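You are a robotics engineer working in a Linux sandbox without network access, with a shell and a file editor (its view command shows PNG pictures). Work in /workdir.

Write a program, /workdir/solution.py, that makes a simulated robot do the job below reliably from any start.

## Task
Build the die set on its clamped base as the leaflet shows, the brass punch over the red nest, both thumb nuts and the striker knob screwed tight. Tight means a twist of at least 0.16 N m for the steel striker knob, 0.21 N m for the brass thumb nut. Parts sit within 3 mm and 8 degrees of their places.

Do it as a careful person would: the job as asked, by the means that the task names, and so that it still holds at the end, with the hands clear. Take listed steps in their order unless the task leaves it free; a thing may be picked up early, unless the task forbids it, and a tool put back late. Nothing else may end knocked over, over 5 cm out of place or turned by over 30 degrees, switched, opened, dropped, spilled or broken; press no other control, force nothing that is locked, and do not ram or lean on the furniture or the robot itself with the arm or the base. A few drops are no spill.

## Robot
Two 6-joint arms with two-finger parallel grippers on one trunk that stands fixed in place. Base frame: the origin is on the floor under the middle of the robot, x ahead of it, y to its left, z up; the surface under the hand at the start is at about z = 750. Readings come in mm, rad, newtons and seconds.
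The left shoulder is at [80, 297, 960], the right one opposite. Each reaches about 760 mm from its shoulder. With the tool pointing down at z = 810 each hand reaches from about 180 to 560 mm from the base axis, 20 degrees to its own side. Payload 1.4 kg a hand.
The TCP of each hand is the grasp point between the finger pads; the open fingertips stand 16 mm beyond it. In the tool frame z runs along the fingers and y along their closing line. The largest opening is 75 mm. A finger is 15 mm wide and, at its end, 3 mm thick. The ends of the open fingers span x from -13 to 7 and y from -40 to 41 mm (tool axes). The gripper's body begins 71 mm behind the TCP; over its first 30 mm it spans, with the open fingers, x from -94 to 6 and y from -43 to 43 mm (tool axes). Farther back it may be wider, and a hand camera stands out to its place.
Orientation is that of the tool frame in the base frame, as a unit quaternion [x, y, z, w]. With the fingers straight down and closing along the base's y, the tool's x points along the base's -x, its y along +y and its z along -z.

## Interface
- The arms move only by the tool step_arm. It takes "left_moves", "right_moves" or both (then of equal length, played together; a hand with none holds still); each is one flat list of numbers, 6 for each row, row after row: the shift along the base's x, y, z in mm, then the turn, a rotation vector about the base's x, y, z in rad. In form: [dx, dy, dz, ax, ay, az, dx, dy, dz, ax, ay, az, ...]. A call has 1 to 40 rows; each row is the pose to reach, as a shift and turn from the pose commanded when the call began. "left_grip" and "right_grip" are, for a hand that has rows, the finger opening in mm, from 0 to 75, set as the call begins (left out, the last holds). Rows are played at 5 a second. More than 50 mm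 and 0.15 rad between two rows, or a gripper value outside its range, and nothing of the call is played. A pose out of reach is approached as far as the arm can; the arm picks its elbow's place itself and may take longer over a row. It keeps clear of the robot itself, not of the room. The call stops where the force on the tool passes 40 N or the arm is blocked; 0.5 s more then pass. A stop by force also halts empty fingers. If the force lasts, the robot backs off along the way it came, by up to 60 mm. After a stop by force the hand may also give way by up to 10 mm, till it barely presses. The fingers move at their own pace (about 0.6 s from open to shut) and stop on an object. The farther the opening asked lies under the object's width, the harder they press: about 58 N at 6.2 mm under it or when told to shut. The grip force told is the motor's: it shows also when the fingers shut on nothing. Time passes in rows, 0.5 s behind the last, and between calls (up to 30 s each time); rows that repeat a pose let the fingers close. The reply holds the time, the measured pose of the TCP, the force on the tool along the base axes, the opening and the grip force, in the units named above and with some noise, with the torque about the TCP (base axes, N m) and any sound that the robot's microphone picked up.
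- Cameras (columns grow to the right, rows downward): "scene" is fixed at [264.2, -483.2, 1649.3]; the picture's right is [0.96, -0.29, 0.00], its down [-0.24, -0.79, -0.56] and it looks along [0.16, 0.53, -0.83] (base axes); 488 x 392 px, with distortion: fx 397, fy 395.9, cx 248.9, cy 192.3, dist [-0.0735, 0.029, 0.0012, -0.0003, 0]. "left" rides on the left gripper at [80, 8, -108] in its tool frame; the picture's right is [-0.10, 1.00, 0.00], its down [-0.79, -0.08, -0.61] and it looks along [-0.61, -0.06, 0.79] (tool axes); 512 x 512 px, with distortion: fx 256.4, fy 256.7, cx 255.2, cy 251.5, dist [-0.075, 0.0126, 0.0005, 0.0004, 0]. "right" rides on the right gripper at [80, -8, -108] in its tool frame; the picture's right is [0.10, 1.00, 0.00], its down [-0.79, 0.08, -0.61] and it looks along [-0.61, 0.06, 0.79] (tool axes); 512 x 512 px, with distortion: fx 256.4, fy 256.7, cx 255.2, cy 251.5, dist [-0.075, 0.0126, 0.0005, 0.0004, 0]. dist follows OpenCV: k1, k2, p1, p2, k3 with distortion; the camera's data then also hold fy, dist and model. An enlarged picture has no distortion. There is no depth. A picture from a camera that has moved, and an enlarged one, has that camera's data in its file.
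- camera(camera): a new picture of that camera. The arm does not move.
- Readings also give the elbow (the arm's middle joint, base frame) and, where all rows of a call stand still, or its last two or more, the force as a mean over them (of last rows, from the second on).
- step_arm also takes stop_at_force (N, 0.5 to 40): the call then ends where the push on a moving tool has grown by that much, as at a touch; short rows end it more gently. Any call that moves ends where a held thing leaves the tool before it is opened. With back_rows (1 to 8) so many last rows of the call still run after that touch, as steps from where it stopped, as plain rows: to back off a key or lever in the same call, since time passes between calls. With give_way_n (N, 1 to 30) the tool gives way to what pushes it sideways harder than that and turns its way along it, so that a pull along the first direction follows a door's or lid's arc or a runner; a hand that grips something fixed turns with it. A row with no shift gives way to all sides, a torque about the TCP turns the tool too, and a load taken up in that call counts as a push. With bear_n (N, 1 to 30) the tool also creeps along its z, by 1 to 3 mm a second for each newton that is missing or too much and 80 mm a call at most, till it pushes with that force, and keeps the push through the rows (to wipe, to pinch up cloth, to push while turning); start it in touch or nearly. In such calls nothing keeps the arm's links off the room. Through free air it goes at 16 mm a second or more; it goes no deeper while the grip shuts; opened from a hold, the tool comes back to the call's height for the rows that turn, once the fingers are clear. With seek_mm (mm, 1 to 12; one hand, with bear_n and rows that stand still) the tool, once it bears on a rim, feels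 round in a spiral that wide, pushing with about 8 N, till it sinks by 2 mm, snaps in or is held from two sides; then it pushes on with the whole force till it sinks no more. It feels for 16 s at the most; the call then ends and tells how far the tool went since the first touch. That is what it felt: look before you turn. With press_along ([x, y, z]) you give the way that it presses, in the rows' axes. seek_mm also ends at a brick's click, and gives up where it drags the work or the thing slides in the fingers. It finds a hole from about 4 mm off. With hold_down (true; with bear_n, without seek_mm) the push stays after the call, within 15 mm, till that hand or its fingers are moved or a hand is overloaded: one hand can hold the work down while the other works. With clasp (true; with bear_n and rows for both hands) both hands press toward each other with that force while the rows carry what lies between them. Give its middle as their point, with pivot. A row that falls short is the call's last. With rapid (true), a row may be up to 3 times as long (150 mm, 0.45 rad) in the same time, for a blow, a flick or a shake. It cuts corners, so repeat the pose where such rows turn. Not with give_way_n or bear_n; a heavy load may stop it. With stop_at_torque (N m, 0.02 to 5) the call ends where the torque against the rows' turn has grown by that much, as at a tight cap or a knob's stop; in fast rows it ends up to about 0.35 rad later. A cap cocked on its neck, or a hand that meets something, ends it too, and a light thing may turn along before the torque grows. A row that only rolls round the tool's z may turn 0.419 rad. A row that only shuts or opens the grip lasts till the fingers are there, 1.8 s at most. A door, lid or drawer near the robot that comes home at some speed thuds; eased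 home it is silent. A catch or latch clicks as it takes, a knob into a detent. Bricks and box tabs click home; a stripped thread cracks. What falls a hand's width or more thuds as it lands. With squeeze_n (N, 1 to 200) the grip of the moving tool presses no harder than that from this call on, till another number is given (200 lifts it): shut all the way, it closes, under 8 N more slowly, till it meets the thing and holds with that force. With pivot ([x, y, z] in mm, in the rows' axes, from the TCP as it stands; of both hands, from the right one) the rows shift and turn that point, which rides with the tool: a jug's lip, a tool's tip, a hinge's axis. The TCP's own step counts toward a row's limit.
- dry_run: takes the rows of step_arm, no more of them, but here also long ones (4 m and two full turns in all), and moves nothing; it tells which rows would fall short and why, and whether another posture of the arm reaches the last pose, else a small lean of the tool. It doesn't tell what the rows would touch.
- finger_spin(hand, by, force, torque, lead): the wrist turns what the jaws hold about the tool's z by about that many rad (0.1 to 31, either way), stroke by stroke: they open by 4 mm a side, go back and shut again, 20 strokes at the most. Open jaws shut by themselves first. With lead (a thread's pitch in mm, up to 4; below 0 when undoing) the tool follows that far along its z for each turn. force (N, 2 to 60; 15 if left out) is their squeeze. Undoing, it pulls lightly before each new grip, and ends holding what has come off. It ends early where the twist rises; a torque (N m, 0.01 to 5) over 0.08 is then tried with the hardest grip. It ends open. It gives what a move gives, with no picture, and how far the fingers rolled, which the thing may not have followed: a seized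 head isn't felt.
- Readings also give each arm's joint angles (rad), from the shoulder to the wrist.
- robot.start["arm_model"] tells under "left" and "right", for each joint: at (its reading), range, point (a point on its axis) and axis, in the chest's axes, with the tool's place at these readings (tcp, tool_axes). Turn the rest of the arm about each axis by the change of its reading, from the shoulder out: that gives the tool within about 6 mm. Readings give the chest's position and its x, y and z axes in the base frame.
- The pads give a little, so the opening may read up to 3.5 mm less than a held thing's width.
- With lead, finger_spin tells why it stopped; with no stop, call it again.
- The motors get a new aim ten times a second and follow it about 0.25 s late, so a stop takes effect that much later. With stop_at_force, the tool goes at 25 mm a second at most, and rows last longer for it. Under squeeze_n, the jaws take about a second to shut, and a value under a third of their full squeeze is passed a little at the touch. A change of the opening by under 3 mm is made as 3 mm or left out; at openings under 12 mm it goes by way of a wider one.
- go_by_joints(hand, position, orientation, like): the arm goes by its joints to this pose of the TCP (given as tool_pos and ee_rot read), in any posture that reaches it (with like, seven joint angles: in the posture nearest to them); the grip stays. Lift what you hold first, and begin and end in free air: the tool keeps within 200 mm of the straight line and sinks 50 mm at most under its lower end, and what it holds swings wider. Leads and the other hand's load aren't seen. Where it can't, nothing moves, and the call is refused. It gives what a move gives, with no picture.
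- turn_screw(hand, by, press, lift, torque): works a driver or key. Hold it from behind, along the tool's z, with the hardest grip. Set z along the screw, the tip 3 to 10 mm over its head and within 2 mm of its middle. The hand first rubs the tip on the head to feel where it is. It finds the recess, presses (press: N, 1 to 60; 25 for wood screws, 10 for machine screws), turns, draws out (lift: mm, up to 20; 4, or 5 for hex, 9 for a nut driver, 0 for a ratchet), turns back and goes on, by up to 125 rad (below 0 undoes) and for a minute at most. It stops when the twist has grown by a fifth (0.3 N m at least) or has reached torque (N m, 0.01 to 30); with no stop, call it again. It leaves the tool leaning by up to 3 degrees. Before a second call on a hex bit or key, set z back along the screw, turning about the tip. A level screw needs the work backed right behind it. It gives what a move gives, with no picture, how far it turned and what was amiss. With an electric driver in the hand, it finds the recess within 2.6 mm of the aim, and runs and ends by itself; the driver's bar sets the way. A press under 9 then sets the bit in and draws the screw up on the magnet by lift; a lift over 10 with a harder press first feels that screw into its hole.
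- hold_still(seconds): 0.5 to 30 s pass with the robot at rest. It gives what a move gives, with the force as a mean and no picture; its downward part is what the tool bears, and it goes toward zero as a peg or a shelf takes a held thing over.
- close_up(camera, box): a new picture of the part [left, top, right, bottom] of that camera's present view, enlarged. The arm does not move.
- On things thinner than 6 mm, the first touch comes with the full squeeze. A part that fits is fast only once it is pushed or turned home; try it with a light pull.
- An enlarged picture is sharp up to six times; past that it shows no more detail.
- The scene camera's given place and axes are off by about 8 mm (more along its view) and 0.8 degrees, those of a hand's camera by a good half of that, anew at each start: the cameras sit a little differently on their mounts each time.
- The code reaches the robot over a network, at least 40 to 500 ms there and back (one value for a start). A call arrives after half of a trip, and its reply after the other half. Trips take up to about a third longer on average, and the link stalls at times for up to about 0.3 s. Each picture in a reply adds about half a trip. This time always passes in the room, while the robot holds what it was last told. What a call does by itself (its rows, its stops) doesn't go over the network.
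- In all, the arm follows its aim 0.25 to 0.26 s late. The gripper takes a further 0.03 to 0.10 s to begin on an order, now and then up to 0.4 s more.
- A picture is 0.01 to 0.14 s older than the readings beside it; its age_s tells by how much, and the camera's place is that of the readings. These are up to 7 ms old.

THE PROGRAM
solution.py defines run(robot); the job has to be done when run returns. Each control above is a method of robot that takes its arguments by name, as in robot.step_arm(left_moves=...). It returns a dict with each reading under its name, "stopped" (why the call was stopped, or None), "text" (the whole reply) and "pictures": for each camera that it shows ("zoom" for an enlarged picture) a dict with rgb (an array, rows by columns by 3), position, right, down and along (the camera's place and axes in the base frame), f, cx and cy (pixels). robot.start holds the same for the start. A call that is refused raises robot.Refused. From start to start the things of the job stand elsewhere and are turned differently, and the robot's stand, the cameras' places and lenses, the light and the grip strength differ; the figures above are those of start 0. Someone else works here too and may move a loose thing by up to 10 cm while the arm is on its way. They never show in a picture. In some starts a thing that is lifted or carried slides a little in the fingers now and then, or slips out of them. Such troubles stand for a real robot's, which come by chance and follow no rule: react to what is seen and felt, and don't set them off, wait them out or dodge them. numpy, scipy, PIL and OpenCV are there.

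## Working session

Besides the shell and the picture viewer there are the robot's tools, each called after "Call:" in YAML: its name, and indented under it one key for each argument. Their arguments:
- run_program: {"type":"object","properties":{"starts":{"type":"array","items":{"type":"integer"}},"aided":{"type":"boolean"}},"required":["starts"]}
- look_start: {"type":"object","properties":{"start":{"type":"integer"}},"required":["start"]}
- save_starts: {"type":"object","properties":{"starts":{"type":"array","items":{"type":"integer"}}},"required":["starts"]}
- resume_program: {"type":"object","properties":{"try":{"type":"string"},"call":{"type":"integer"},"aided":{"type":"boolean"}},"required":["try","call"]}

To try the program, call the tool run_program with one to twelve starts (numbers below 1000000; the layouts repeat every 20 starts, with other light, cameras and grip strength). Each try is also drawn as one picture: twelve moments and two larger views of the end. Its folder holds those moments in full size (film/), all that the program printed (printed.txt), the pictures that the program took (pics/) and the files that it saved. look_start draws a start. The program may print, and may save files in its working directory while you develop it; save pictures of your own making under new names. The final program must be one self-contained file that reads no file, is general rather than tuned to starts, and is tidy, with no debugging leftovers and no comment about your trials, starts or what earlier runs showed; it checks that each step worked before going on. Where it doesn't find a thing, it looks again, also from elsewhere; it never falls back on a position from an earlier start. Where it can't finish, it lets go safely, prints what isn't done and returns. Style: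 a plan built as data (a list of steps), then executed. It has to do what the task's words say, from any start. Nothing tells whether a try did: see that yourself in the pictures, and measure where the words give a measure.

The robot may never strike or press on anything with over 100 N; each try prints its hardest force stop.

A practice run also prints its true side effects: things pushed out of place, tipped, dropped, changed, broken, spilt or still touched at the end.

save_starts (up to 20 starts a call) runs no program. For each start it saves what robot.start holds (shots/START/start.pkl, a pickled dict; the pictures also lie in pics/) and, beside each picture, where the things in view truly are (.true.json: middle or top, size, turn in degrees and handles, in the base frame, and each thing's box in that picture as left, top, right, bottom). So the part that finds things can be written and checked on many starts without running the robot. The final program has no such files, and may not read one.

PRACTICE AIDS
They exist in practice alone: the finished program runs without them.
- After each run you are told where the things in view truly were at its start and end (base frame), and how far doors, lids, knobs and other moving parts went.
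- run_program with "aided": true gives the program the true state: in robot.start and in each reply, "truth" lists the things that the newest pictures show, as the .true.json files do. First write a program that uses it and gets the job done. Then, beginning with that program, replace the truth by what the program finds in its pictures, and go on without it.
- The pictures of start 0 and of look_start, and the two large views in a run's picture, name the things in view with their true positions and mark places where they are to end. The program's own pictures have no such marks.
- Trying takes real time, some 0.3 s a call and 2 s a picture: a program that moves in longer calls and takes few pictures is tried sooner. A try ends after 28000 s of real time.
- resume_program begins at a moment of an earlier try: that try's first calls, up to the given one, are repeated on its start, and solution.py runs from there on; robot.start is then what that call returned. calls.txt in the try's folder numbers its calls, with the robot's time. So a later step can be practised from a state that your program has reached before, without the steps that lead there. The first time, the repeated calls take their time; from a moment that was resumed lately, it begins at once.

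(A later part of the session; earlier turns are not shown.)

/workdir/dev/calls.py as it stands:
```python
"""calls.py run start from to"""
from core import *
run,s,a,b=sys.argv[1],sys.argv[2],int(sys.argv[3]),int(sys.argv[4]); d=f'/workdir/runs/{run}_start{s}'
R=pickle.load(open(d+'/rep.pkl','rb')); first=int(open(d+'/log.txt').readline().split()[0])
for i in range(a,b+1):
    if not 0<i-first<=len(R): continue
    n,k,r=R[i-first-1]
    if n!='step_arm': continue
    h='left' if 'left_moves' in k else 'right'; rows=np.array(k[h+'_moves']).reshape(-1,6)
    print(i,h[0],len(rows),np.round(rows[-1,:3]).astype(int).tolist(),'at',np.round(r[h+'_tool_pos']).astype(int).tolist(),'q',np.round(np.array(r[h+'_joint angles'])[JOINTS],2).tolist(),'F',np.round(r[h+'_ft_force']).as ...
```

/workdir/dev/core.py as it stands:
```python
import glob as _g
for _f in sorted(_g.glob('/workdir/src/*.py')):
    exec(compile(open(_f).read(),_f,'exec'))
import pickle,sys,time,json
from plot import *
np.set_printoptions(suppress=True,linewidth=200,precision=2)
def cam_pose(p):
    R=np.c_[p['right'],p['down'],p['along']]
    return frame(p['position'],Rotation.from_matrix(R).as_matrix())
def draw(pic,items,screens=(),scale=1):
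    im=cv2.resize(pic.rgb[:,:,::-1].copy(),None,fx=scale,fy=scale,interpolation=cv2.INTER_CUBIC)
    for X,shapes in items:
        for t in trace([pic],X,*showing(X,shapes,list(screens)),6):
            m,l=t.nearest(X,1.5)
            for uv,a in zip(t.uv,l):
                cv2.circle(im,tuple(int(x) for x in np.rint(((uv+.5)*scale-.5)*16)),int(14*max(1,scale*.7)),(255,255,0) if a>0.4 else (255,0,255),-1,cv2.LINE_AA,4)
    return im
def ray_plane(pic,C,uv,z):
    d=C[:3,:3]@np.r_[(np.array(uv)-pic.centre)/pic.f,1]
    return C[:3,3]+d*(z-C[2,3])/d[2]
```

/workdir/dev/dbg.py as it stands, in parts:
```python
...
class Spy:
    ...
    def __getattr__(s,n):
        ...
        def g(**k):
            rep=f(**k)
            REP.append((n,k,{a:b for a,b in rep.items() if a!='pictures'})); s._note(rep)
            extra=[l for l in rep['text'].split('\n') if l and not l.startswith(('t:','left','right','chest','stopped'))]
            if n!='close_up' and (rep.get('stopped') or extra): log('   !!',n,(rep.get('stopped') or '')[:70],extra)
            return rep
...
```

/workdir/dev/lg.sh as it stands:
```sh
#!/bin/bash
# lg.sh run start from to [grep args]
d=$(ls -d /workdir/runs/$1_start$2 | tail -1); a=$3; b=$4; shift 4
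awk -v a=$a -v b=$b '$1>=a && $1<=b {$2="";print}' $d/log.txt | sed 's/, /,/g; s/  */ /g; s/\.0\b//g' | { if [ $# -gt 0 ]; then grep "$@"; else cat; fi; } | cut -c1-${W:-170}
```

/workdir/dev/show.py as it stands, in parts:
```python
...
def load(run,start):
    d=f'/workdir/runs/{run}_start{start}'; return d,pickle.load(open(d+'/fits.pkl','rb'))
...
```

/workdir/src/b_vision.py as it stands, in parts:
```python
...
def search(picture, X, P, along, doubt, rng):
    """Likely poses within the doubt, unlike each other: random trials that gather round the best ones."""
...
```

View /workdir/runs/022_start64/film.png

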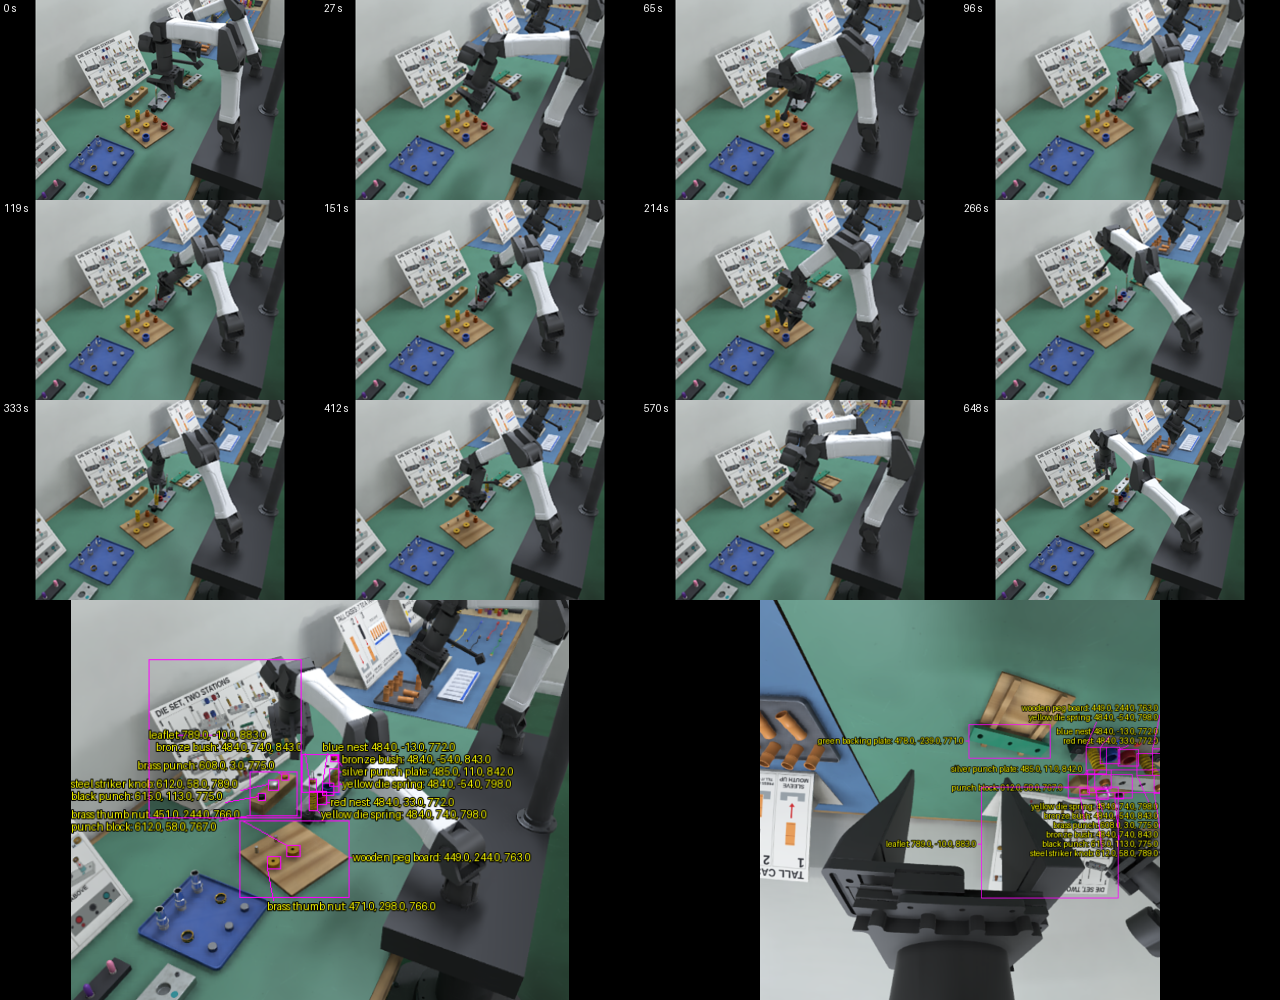

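```bash
cd /workdir/dev; cat > t32.py <<'E'
from core import *
import glob
rows=[]
for d in sorted(glob.glob('/workdir/runs/022_*')+glob.glob('/workdir/runs/018_*')):
    R=pickle.load(open(d+'/rep.pkl','rb')); prev={}
    for i,(n,k,r) in enumerate(R):
        if n!='step_arm': continue
        h='left' if 'left_moves' in k else 'right'; q=np.array(r[h+'_joint angles'])[JOINTS]; st='40 N' in (r['stopped'] or '')
        p=prev.get(h,q); prev[h]=q
        rows.append((min(q[2],p[2]),q[1],r[h+'_tool_pos'][2],st,d[-2:],i+1,q[2],len(k[h+'_moves'])//6))
e=np.array([r[0] for r in rows]); s=np.array([r[3] for r in rows])
for a in np.arange(.3,1.05,.05): m=(e>=a)&(e<a+.05); print('%.2f'%a,m.sum(),s[m].sum(),len({r[4] for r,x in zip(rows,m) if x}),end=' | ')
print(); print([(r[4],r[5],round(r[0],2),round(r[1],2)) for r in rows if r[3] and r[0]>.52])
print('low poses with straight elbow',sorted({(r[4],round(r[6],1)) for r in rows if r[2]<810 and r[6]<.8}))
E
python3 t32.py | sed 's/np.float64//g'; python3 calls.py 022 73 700 725 | tr -d ' '; python3 calls.py 022 68 326 343 | tr -d ' '
```

```text
0.30 6 0 3 | 0.35 26 1 8 | 0.40 36 3 11 | 0.45 122 8 15 | 0.50 266 7 16 | 0.55 379 0 15 | 0.60 638 0 16 | 0.65 491 0 16 | 0.70 744 0 16 | 0.75 1024 0 16 | 0.80 922 0 16 | 0.85 876 0 16 | 0.90 525 0 16 | 0.95 493 0 16 | 1.00 440 0 16 | 
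[('64', 402, (0.53), (1.05))]
low poses with straight elbow [('43', (0.7)), ('52', (0.7)), ('52', (0.8)), ('55', (0.6)), ('55', (0.7)), ('61', (0.7)), ('62', (0.7)), ('62', (0.8)), ('66', (0.8)), ('67', (0.8)), ('68', (0.8)), ('70', (0.8)), ('71', (0.7)), ('71', (0.8)), ('73', (0.8)), ('74', (0.7)), ('74', (0.8))]
700r1[0,0,0]at[483,-61,886]q[0.48,0.73,1.2,0.91,1.29,-0.73]F[0,-1,-1]w40.3
701r6[2,1,4]at[483,-60,889]q[0.52,0.66,1.32,0.75,1.54,-0.11]F[7,3,1]w44.4
702r7[-3,-2,26]at[482,-61,913]q[0.52,0.64,1.25,0.84,1.54,-0.1]F[2,0,-3]w44.4
705r19[-188,-294,87]at[298,-356,1003]q[-0.24,-0.23,1.93,1.12,1.49,-0.25]F[4,0,2]w44.4
706l24[279,-326,-84]at[602,18,926]q[0.42,1.14,0.38,0.98,1.26,-0.41]F[-6,4,-1]w41.8
707l13[5,-4,-70]at[585,26,890]q[0.42,1.16,0.45,1.02,1.26,-0.42]F[4,-1,-3]w41.8stoppedinrow3(
708l1[0,0,0]at[583,27,889]q[0.42,1.13,0.5,1.0,1.26,-0.42]F[10,-4,1]w51.9
709r1[0,0,0]at[297,-356,1003]q[-0.24,-0.23,1.93,1.13,1.5,-0.24]F[-1,1,-1]w54.2
710l9[-17,10,36]at[567,36,924]q[0.42,1.01,0.6,1.03,1.26,-0.42]F[2,-2,-2]w51.9
711l9[32,-17,-3]at[599,19,924]q[0.43,1.1,0.47,0.94,1.26,-0.4]F[-1,1,-2]w41.8
712l12[6,-2,-70]at[603,16,855]q[0.43,1.1,0.75,0.68,1.26,-0.41]F[6,-2,2]w41.8
715l7[-2,-2,-21]at[603,17,836]q[0.43,1.11,0.79,0.62,1.26,-0.41]F[2,-1,2]w41.8
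717l7[-1,-1,-21]at[601,17,813]q[0.43,1.12,0.87,0.54,1.26,-0.41]F[6,-2,1]w41.8
718l1[0,0,0]at[601,17,813]q[0.43,1.12,0.87,0.54,1.26,-0.41]F[-8,4,0]w26.7
719l9[-2,0,41]at[600,16,849]q[0.43,1.09,0.78,0.66,1.26,-0.41]F[2,0,-5]w26.7
721l14[-9,5,81]at[583,24,916]q[0.43,1.12,0.44,1.03,1.26,-0.41]F[6,-3,0]w26.7stoppedinrow14
722r1[0,0,0]at[297,-356,1003]q[-0.24,-0.23,1.93,1.13,1.5,-0.24]F[0,0,0]w64.4
723l7[-9,5,20]at[580,26,943]q[0.43,1.06,0.44,1.06,1.26,-0.41]F[-4,2,-2]w26.7
724l20[-98,-22,-6]at[577,27,934]q[0.43,1.07,0.45,1.07,1.26,-0.41]F[5,-3,0]w26.7stoppedinrow2(
725l19[-97,-21,4]at[480,9,933]q[0.52,0.58,1.34,0.66,1.18,-0.57]F[6,-2,0]w26.7
326r8[-1,-4,-33]at[656,-47,835]q[0.46,1.18,0.74,0.46,1.88,0.3]F[-6,-3,23]w32.7
330r8[-1,0,-19]at[654,-44,824]q[0.46,1.18,0.76,0.44,1.86,0.29]F[-6,-3,34]w32.7
331l1[0,0,0]at[312,345,1001]q[-0.21,-0.29,2.0,1.0,1.46,-0.22]F[3,1,2]w35.9
332r1[0,0,0]at[653,-42,823]q[0.46,1.19,0.75,0.45,1.86,0.29]F[-7,-4,34]w42.7
333r12[-14,3,113]at[647,-44,916]q[0.47,1.16,0.44,0.79,1.86,0.28]F[-6,-3,1]w42.7
334r5[8,-6,6]at[650,-53,912]q[0.46,1.14,0.5,0.75,1.9,0.29]F[11,5,0]w32.7
335r10[6,4,-73]at[656,-49,845]q[0.46,1.19,0.66,0.54,1.9,0.29]F[-11,-6,1]w32.7
338r7[1,2,-28]at[655,-47,834]q[0.47,1.18,0.72,0.48,1.9,0.29]F[1,0,26]w32.7
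342r7[-2,1,-17]at[652,-46,823]q[0.47,1.18,0.76,0.45,1.88,0.28]F[2,-2,37]w32.7
343l1[0,0,0]at[311,345,1001]q[-0.22,-0.3,2.01,1.0,1.46,-0.22]F[3,0,2]w45.9
```

```bash
cd /workdir/dev; W=140 ./lg.sh 022 68 322 356 -v "held"; python3 calls.py 022 68 322 356 | tr -d ' ' | grep -v "^...l" | tail -7; ls ../runs/022_start68/film; grep -n "" ../runs/022_start68/calls.txt | sed -n '326p;342p' | cut -c1-80
```

```text
322 !! step_arm ['stops so far: 4,the hardest at 40 N']
323 !! step_arm ['stops so far: 4,the hardest at 40 N']
324 fit#100 r punch block share 0.66 n 207 moved [2.2,-2.3,0.5] [-0.3,-0.3,-0.1] r [99]
325 fit#101 r brass punch share 0.84 n 63 moved [0.6,0.7,-0.4] [-0.1,-0.1,0] r [100]
326 !! step_arm ['stops so far: 4,the hardest at 40 N']
327 fit#102 r brass punch share 0.29 n 21 moved [0.7,0.8,2.4] [0.1,-0,-0] r [101]
328 fit#103 r punch block share 0.66 n 212 moved [-0.3,-1.8,-5.4] [-0.5,-0.1,0.1] r [102]
329 fit#104 r brass punch share 0.83 n 45 moved [-0,-0.4,-1.6] [-0.1,-0,0] r [103]
330 !! step_arm ['stops so far: 4,the hardest at 40 N']
330 PRINT brass punch over the red nest: the fingers met something on the way to the brass punch
331 !! step_arm ['stops so far: 4,the hardest at 40 N']
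332 !! step_arm ['stops so far: 4,the hardest at 40 N']
332 grip brass punch right head 0 tilt 45 bank 0
333 !! step_arm ['stops so far: 4,the hardest at 40 N']
334 !! step_arm ['stops so far: 4,the hardest at 40 N']
335 !! step_arm ['stops so far: 4,the hardest at 40 N']
336 fit#105 r punch block share 0.65 n 206 moved [-1.1,2.2,4.2] [0.5,-0.1,-0.2] r [104]
337 fit#106 r brass punch share 0.87 n 66 moved [0.3,0.6,1] [0.1,-0.1,0] r [105]
338 !! step_arm ['stops so far: 4,the hardest at 40 N']
339 fit#107 r brass punch share 0.17 n 12 moved [-1.3,0.3,0.1] [0,0.1,0] r [106]
340 fit#108 r punch block share 0.67 n 207 moved [-2,-2,-4.1] [-0.4,0,0.5] r [107]
341 fit#109 r brass punch share 0.84 n 44 moved [-0.2,-0.5,-1.7] [-0.1,-0,-0] r [108]
342 !! step_arm ['stops so far: 4,the hardest at 40 N']
342 PRINT brass punch over the red nest: the fingers met something on the way to the brass punch
343 !! step_arm ['stops so far: 4,the hardest at 40 N']
344 !! step_arm ['stops so far: 4,the hardest at 40 N']
344 grip brass punch right head 20 tilt 45 bank 0
345 !! step_arm ['stops so far: 4,the hardest at 40 N']
346 !! step_arm ['stops so far: 4,the hardest at 40 N']
347 !! step_arm ['stops so far: 4,the hardest at 40 N']
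348 fit#110 r punch block share 0.69 n 247 moved [3.1,2.3,3.8] [0.6,0,-0.3] r [109]
349 fit#111 r brass punch share 0.88 n 65 moved [-0.2,0.2,0.2] [0,0,-0] r [110]
350 !! step_arm ['stops so far: 4,the hardest at 40 N']
351 fit#112 r brass punch share 0.92 n 67 moved [-0.7,0.1,0.3] [0.1,0,0] r [111]
352 !! step_arm ['stops so far: 4,the hardest at 40 N']
353 !! step_arm ['stops so far: 4,the hardest at 40 N']
354 !! step_arm ['stops so far: 4,the hardest at 40 N']
355 picked 17.3 off [0.6,0.2,-2.2] [0,0.6,0]
356 !! step_arm ['stops so far: 4,the hardest at 40 N']
346r7[16,3,7]at[656,-49,912]q[0.41,1.08,0.62,0.63,1.62,-0.01]F[-1,0,-2]w32.7
347r11[-1,0,-74]at[658,-50,847]q[0.41,1.1,0.86,0.38,1.62,-0.02]F[2,1,1]w32.7
350r7[3,-5,-28]at[661,-52,819]q[0.41,1.13,0.9,0.28,1.63,-0.01]F[-4,-2,2]w32.7
352r5[-2,5,-12]at[661,-50,807]q[0.41,1.15,0.92,0.25,1.62,-0.01]F[0,0,3]w32.7
353r1[0,0,0]at[662,-50,807]q[0.41,1.15,0.92,0.24,1.62,-0.01]F[0,0,3]w17.3
354r9[0,1,40]at[661,-49,840]q[0.41,1.11,0.88,0.33,1.62,-0.0]F[3,2,-4]w17.3
356r12[-17,-6,116]at[647,-55,962]q[0.41,1.01,0.57,0.74,1.62,-0.0]F[-9,-3,-3]w17.3
00_0s.png
01_53s.png
02_114s.png
03_182s.png
04_289s.png
05_450s.png
06_686s.png
07_845s.png
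08_1047s.png
09_1292s.png
10_1602s.png
11_1986s.png
326:326 629.7 s step_arm
342:342 651.2 s step_arm
```

```bash
cd /workdir; python3 -c "
import cv2,glob,numpy as np
fs=sorted(glob.glob('runs/022_start68/film/*.png')); ims=[cv2.imread(f) for f in fs]; print(ims[0].shape)
H,W=ims[0].shape[:2]
out=[cv2.resize(ims[i][int(H*.1):int(H*.65),int(W*.25):int(W*.7)],(500,490),interpolation=cv2.INTER_CUBIC) for i in (3,5,6)]
cv2.imwrite('tmp/m.png',np.hstack(out))"; sed -i "s/if l and not l.startswith(('t:','left','right','chest','stopped'))/if l and not l.startswith(('t:','left','right','chest','stop'))/" dev/dbg.py
```

```text
(400, 640, 3)
```

View /workdir/tmp/m.png

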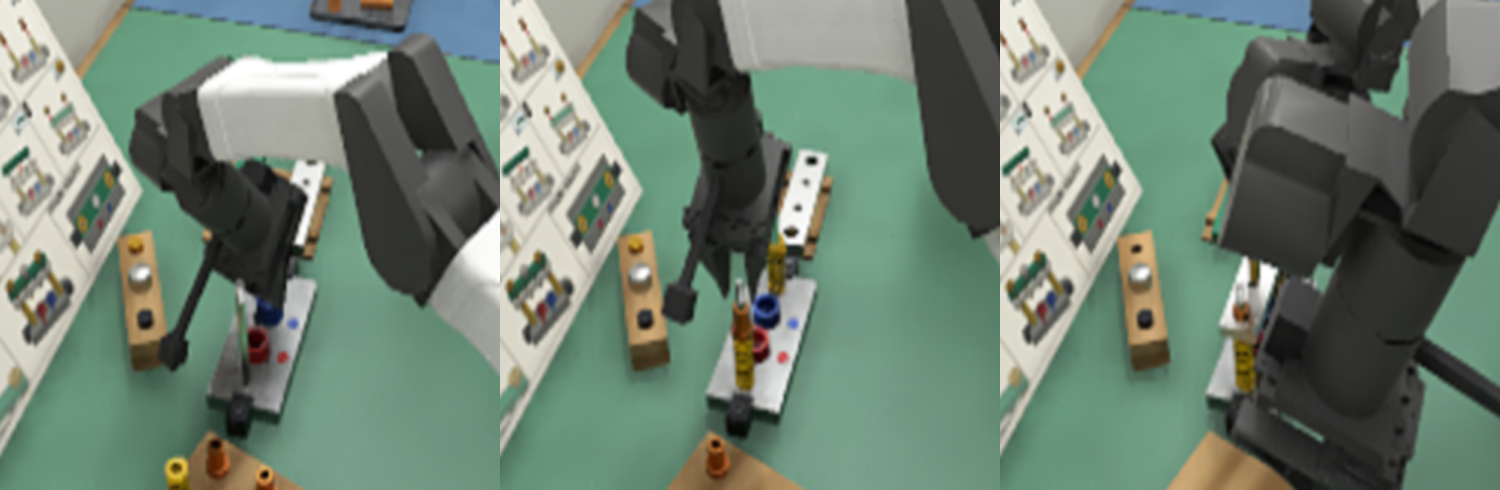

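```bash
cd /workdir/dev; W=130 ./lg.sh 022 64 40 75 -vE "fit#|!!"; W=130 ./lg.sh 022 70 556 625 -vE "!! step_arm \[|fit#.*base"; python3 calls.py 022 70 564 571 | tr -d ' '
```

```text
43 picked 30.1 off [-0.1,0.3,-0.7] [-0,-0.3,-0.3]
49 look miss [1.9,3.6,22.9] lean 0.83 w 30.1
49 approach head 29 tilt 49 bank 0
52 look miss [-1.7,0.7,14.7] lean 0.18 w 30.1
56 aim 8 0 aside [-0,0] trim [0,-0.1,0.2] miss [0.1,-0.1,8.7]
57 down 6.5 True miss [-1.4,1.3,7.8] F [-1.8,-0.4,2.6]
58 down 3 True miss [-1.2,1.1,6.2] F [-4.5,1.7,6.1]
59 down 2.5 False miss [-1.2,1.2,6.2] F [-2.1,-2.6,6.4]
59 PRINT red nest in the pocket by the red dot: the red nest sticks above its place
64 look miss [1,0,21.9] lean 0.3 w 30.1
64 approach head 30 tilt 49 bank 0
67 look miss [-0.8,0.2,13.3] lean 0.32 w 30.1
70 aim 8 0 aside [-0,0] trim [-0.8,-0.4,0.5] miss [0.1,-0.6,8.7]
71 down 6.5 True miss [-0.5,-0.2,6.5] F [-1,0.1,3.4]
72 down 3 True miss [-0.7,0.3,5.6] F [-2.7,-1.2,7.2]
73 down 2.5 True miss [-0.2,0.3,5.4] F [-7.2,5.5,7.3]
74 down -1 False miss [-0.7,0.3,4.4] F [-9.8,3.4,11]
74 PRINT red nest in the pocket by the red dot: the red nest sticks above its place
557 fit#154 l first nut share 0.87 n 76 moved [-1,-1,1.4] [0.1,-0.1,0] r [152]
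557 measured first nut [-0.2,-0.2,1.2] [([481,315,766],-102,0),([484,74,876],88,0)]
557 STEP 14 second thumb nut on its post cpu 41
557 grip second nut left head 79 tilt 25 bank 0
561 fit#155 l peg board share 0.91 n 156 moved [-0.1,0.4,-1.4] [-0,0.2,-0.2] r [153]
562 fit#156 l second nut share 0.87 n 76 moved [0.8,-0.3,1.1] [-0,0,-0] r [154]
564 fit#157 l second nut share 0.88 n 85 moved [1.6,0.3,0] [0,-0.1,-0.1] r [155]
568 fit#158 l held second nut share 0.87 n 67 moved [0.1,-0.1,-0.2] [0.2,0.2,-0] r [156]
568 picked 29 off [-0.1,0.2,-1.9] [0.3,-0.3,-0.2]
569 !! step_arm stopped in row 9 (left hand): the held thing left the tool; the comman ['heard: thud']
569 PRINT second thumb nut on its post: the second nut slipped out of the fingers
570 TRUTH brass thumb nut [418,329,766] -102 180
575 fit#159 l second nut share 0.68 n 38 moved [-3,-3.7,2.4] [0.1,-0.1,-0] r [158]
575 grip second nut left head 79 tilt 25 bank 0
578 fit#160 l second nut share 0.64 n 56 moved [-0.3,-0.2,2.1] [0,-0,-0.1] r [159]
580 fit#161 l second nut share 0.58 n 42 moved [-0.7,-0,0.2] [-0.1,0,0] r [160]
584 fit#162 l held second nut share 0.54 n 42 moved [-0.3,-1.8,0.1] [-0.8,0.1,0] r [161]
584 fit#163 l held second nut share 0.55 n 43 moved [-0.4,-2.2,0.4] [-1,0.2,0] r [161]
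584 fit#164 l held second nut share 0.55 n 42 moved [-0.4,-2.3,0.4] [-0.9,0.2,0] r [161]
584 picked 29 off [0.1,0.1,1.5] [0.4,0.8,-0.3]
589 fit#165 l held second nut share 0.57 n 44 moved [-0.2,-1.5,0.9] [0.4,-0.1,-0] r [162,163]
589 fit#166 l held second nut share 0.58 n 44 moved [-0.5,-2.1,1.4] [0.7,-0.1,-0] r [162,163]
589 fit#167 l held second nut share 0.58 n 44 moved [-0.3,-1.6,1] [0.5,-0.1,-0] r [162,163]
589 look miss [-0.6,3.9,32.3] lean 0.9 w 29
589 approach head -38 tilt 26 bank 0
592 fit#169 l held second nut share 0.6 n 46 moved [-0.3,-1.4,0.9] [0.2,-0,-0] r [164,165]
592 fit#170 l held second nut share 0.6 n 45 moved [-0.4,-1.5,1] [0.2,-0,-0] r [164,165]
592 fit#171 l held second nut share 0.6 n 46 moved [-0.4,-1.6,1] [0.2,-0,-0] r [164,165]
592 look miss [-2,-1.7,16.2] lean 0.75 w 29
596 aim 16 0 aside [0,0] trim [1.1,1.1,1.2] miss [-1.2,-1.6,17]
597 down 14.5 True miss [1.3,1.2,16.4] F [-2.9,2,0.1]
598 down 12 True miss [-1.1,-0.8,10.6] F [6.9,-5.6,5.1]
599 down 9.5 True miss [-0.1,-0.2,10.1] F [-8.6,7.4,-3.2]
603 catch False miss [0.7,0.6,13.1] readings z [907.4,901.4,900.7,902,911] [([484,-55,893],108,179),([484,74,876],88,0)]
606 fit#173 l held second nut share 0.57 n 44 moved [-0.3,-1.5,0.9] [0.2,-0,-0] r [166,167]
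606 fit#174 l held second nut share 0.57 n 44 moved [-0.3,-1.6,1] [0.2,-0,-0] r [166,167]
606 fit#175 l held second nut share 0.57 n 44 moved [-0.3,-1.6,1] [0.2,-0,-0] r [166,167]
606 look miss [1.6,1.1,26.9] lean 0.39 w 29
610 aim 16 1 aside [-0,-0] trim [-0.6,-0.9,-2] miss [2.6,3.2,23.8]
611 down 14.5 True miss [-1.9,-2.4,11.9] F [8.4,-7.7,0.9]
612 down 12 True miss [-1.6,-1.6,11.2] F [7.8,-6.4,3.2]
613 down 9.5 True miss [0.3,-1.3,8.9] F [-7.8,5,-0.7]
617 catch False miss [-0.6,-1,12.8] readings z [906.2,902.3,898.4,900.1,910.6] [([482,-54,894],108,179),([484,74,876],88,0)]
620 fit#177 l held second nut share 0.58 n 45 moved [-0.4,-1.7,1.1] [0.1,-0,-0] r [168,169]
620 fit#178 l held second nut share 0.59 n 45 moved [-0.5,-1.9,1.2] [0,-0,-0] r [168,169]
620 fit#179 l held second nut share 0.59 n 45 moved [-0.5,-1.9,1.2] [0,-0,-0] r [168,169]
620 look miss [0.2,-0.7,21.1] lean 0.09 w 29
624 aim 16 2 aside [0.1,-0.1] trim [0.4,0.3,0.1] miss [-0.9,-1.2,15.8]
625 down 14.5 True miss [-0.6,-0.9,14.7] F [-4.5,3.2,-2.6]
565l6[0,-1,-16]at[480,310,780]q[0.03,0.69,1.7,0.64,1.95,1.43]F[-1,0,3]w44.5
566l1[0,0,0]at[480,310,780]q[0.02,0.7,1.7,0.64,1.95,1.42]F[-7,1,2]w29.0
567l9[-1,1,39]at[480,311,814]q[0.02,0.63,1.66,0.75,1.95,1.42]F[2,0,-3]w29.0
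569l11[-2,0,102]at[479,310,914]q[0.03,0.51,1.44,1.09,1.95,1.42]F[1,1,-2]w0.0stoppedinrow9(
570l1[0,0,0]at[478,310,913]q[0.03,0.51,1.44,1.09,1.95,1.42]F[0,0,0]w30.1
571r1[0,0,0]at[300,-354,1000]q[-0.25,-0.25,1.96,1.09,1.45,-0.28]F[0,0,0]w51.5
```

```bash
cd /workdir/dev; cat > stats.py <<'E'
"""stats.py run: per step, attempts; slides in the fingers"""
import glob,re,sys,collections
run=sys.argv[1]; A=collections.defaultdict(list)
for f in sorted(glob.glob(f'/workdir/runs/{run}_*/log.txt')):
    s=f.split('start')[1].split('/')[0]; step=None; n=0; tilt=''; out=[]
    for l in list(open(f))+['0 0 STEP 99']:
        w=l.split()
        if len(w)<3: continue
        if w[2]=='STEP':
            if step is not None and n: A[step].append(f'{n}/{tilt}')
            step=int(w[3]); n=0
        if w[2]=='aim': n+=1
        if w[2]=='approach': tilt=w[6]
        m=re.search(r'held (.*) share (\S+) n \d+ moved \[(.*)\] \[(.*)\]',l)
        if m:
            d=[float(x) for x in m[3].split(',')]; a=[float(x) for x in m[4].split(',')]
            if float(m[2])>.6 and (max(map(abs,d))>3.5 or max(map(abs,a))>3.5): out.append(f'{w[0]} {m[1]} {d} {a}'.replace(', ',','))
    if out: print(s,'slides:',' | '.join(out[:4]))
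for k in sorted(A): print(k,' '.join(A[k]))
E
python3 stats.py 022; for x in "67 78 87" "69 50 58" "64 90 135"; do set -- $x; W=100 ./lg.sh 022 $1 $2 $3 -E "down|aim|measured"; echo; done | head -40
```

```text
83 aim 8 0 aside [0,0] trim [0,0.2,0.2] miss [-0.2,-1.1,8.6]
84 down 6.5 True miss [0.4,0.8,7.9] F [1.4,-1.5,0.7]
85 down 3 True miss [0.5,0.7,5.7] F [-2.1,1.7,6.2]
86 down 2.5 True miss [1.3,0.4,5.9] F [-9,5.4,5.4]
87 down -1 False miss [1,0.1,4.8] F [-1.6,2.8,12.3]

55 aim 8 0 aside [-0,0] trim [0.5,0,0.7] miss [-0.4,0.1,7.8]
56 down 6.5 True miss [0.1,0.4,6.9] F [-4.9,6.3,2.9]
57 down 3 True miss [-0.8,0.8,6.1] F [-3.6,2.3,5.3]
58 down 2.5 False miss [-0.6,0.7,6.2] F [-0.2,-5.1,5.6]

93 aim 8 1 aside [0,-0] trim [-1.1,0.3,0.5] miss [0.1,-0.5,9]
94 down 6.5 True miss [-1.4,-1,6.5] F [-3.1,1.7,2]
95 down 3 True miss [-1.1,-0.5,5.7] F [-4.6,2.7,4.1]
96 down 2.5 True miss [-1,-0.1,5.2] F [-6.6,1.5,6.5]
97 down -1 False miss [-0.9,-0,4.1] F [-6.9,0.8,9.4]
109 aim 8 0 aside [-0,0] trim [-0.7,-0.8,0.1] miss [-1,-0.3,7.1]
110 down 6.5 True miss [0.7,-0.6,6.7] F [-3.9,6,1.4]
111 down 3 True miss [-0.1,0,5.9] F [-3,-1.5,4.8]
112 down 2.5 True miss [0.2,-0.3,5.3] F [-2.1,-0.5,6]
113 down -1 False miss [-0.1,-0.2,4.4] F [-4.2,-0.2,9.4]
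125 aim 8 0 aside [-0,0] trim [-0.2,0.1,0.4] miss [0,0.2,10.3]
126 down 6.5 True miss [-1.1,-0.5,6.4] F [0.3,-1.5,3.1]
127 down 3 True miss [-0.4,-0.9,2.7] F [-2,2.2,2.8]
128 down 2.5 True miss [0.2,-0.4,2.3] F [-3.3,3.8,1.5]
129 down -1 True miss [0.3,-0.5,-0.6] F [-5.4,6.1,6.7]
130 down -3 True miss [-0.2,0.1,-0.7] F [-6.5,2.3,6.6]
134 measured red nest [0.1,0.3,0.7] [([484,33,772],12,0)]
Traceback (most recent call last):
  File "/workdir/dev/stats.py", line 16, in <module>
    d=[float(x) for x in m[3].split(',')]; a=[float(x) for x in m[4].split(',')]
                                              ~~~~~^^^
ValueError: could not convert string to float: ' -0.0] r [24'
```

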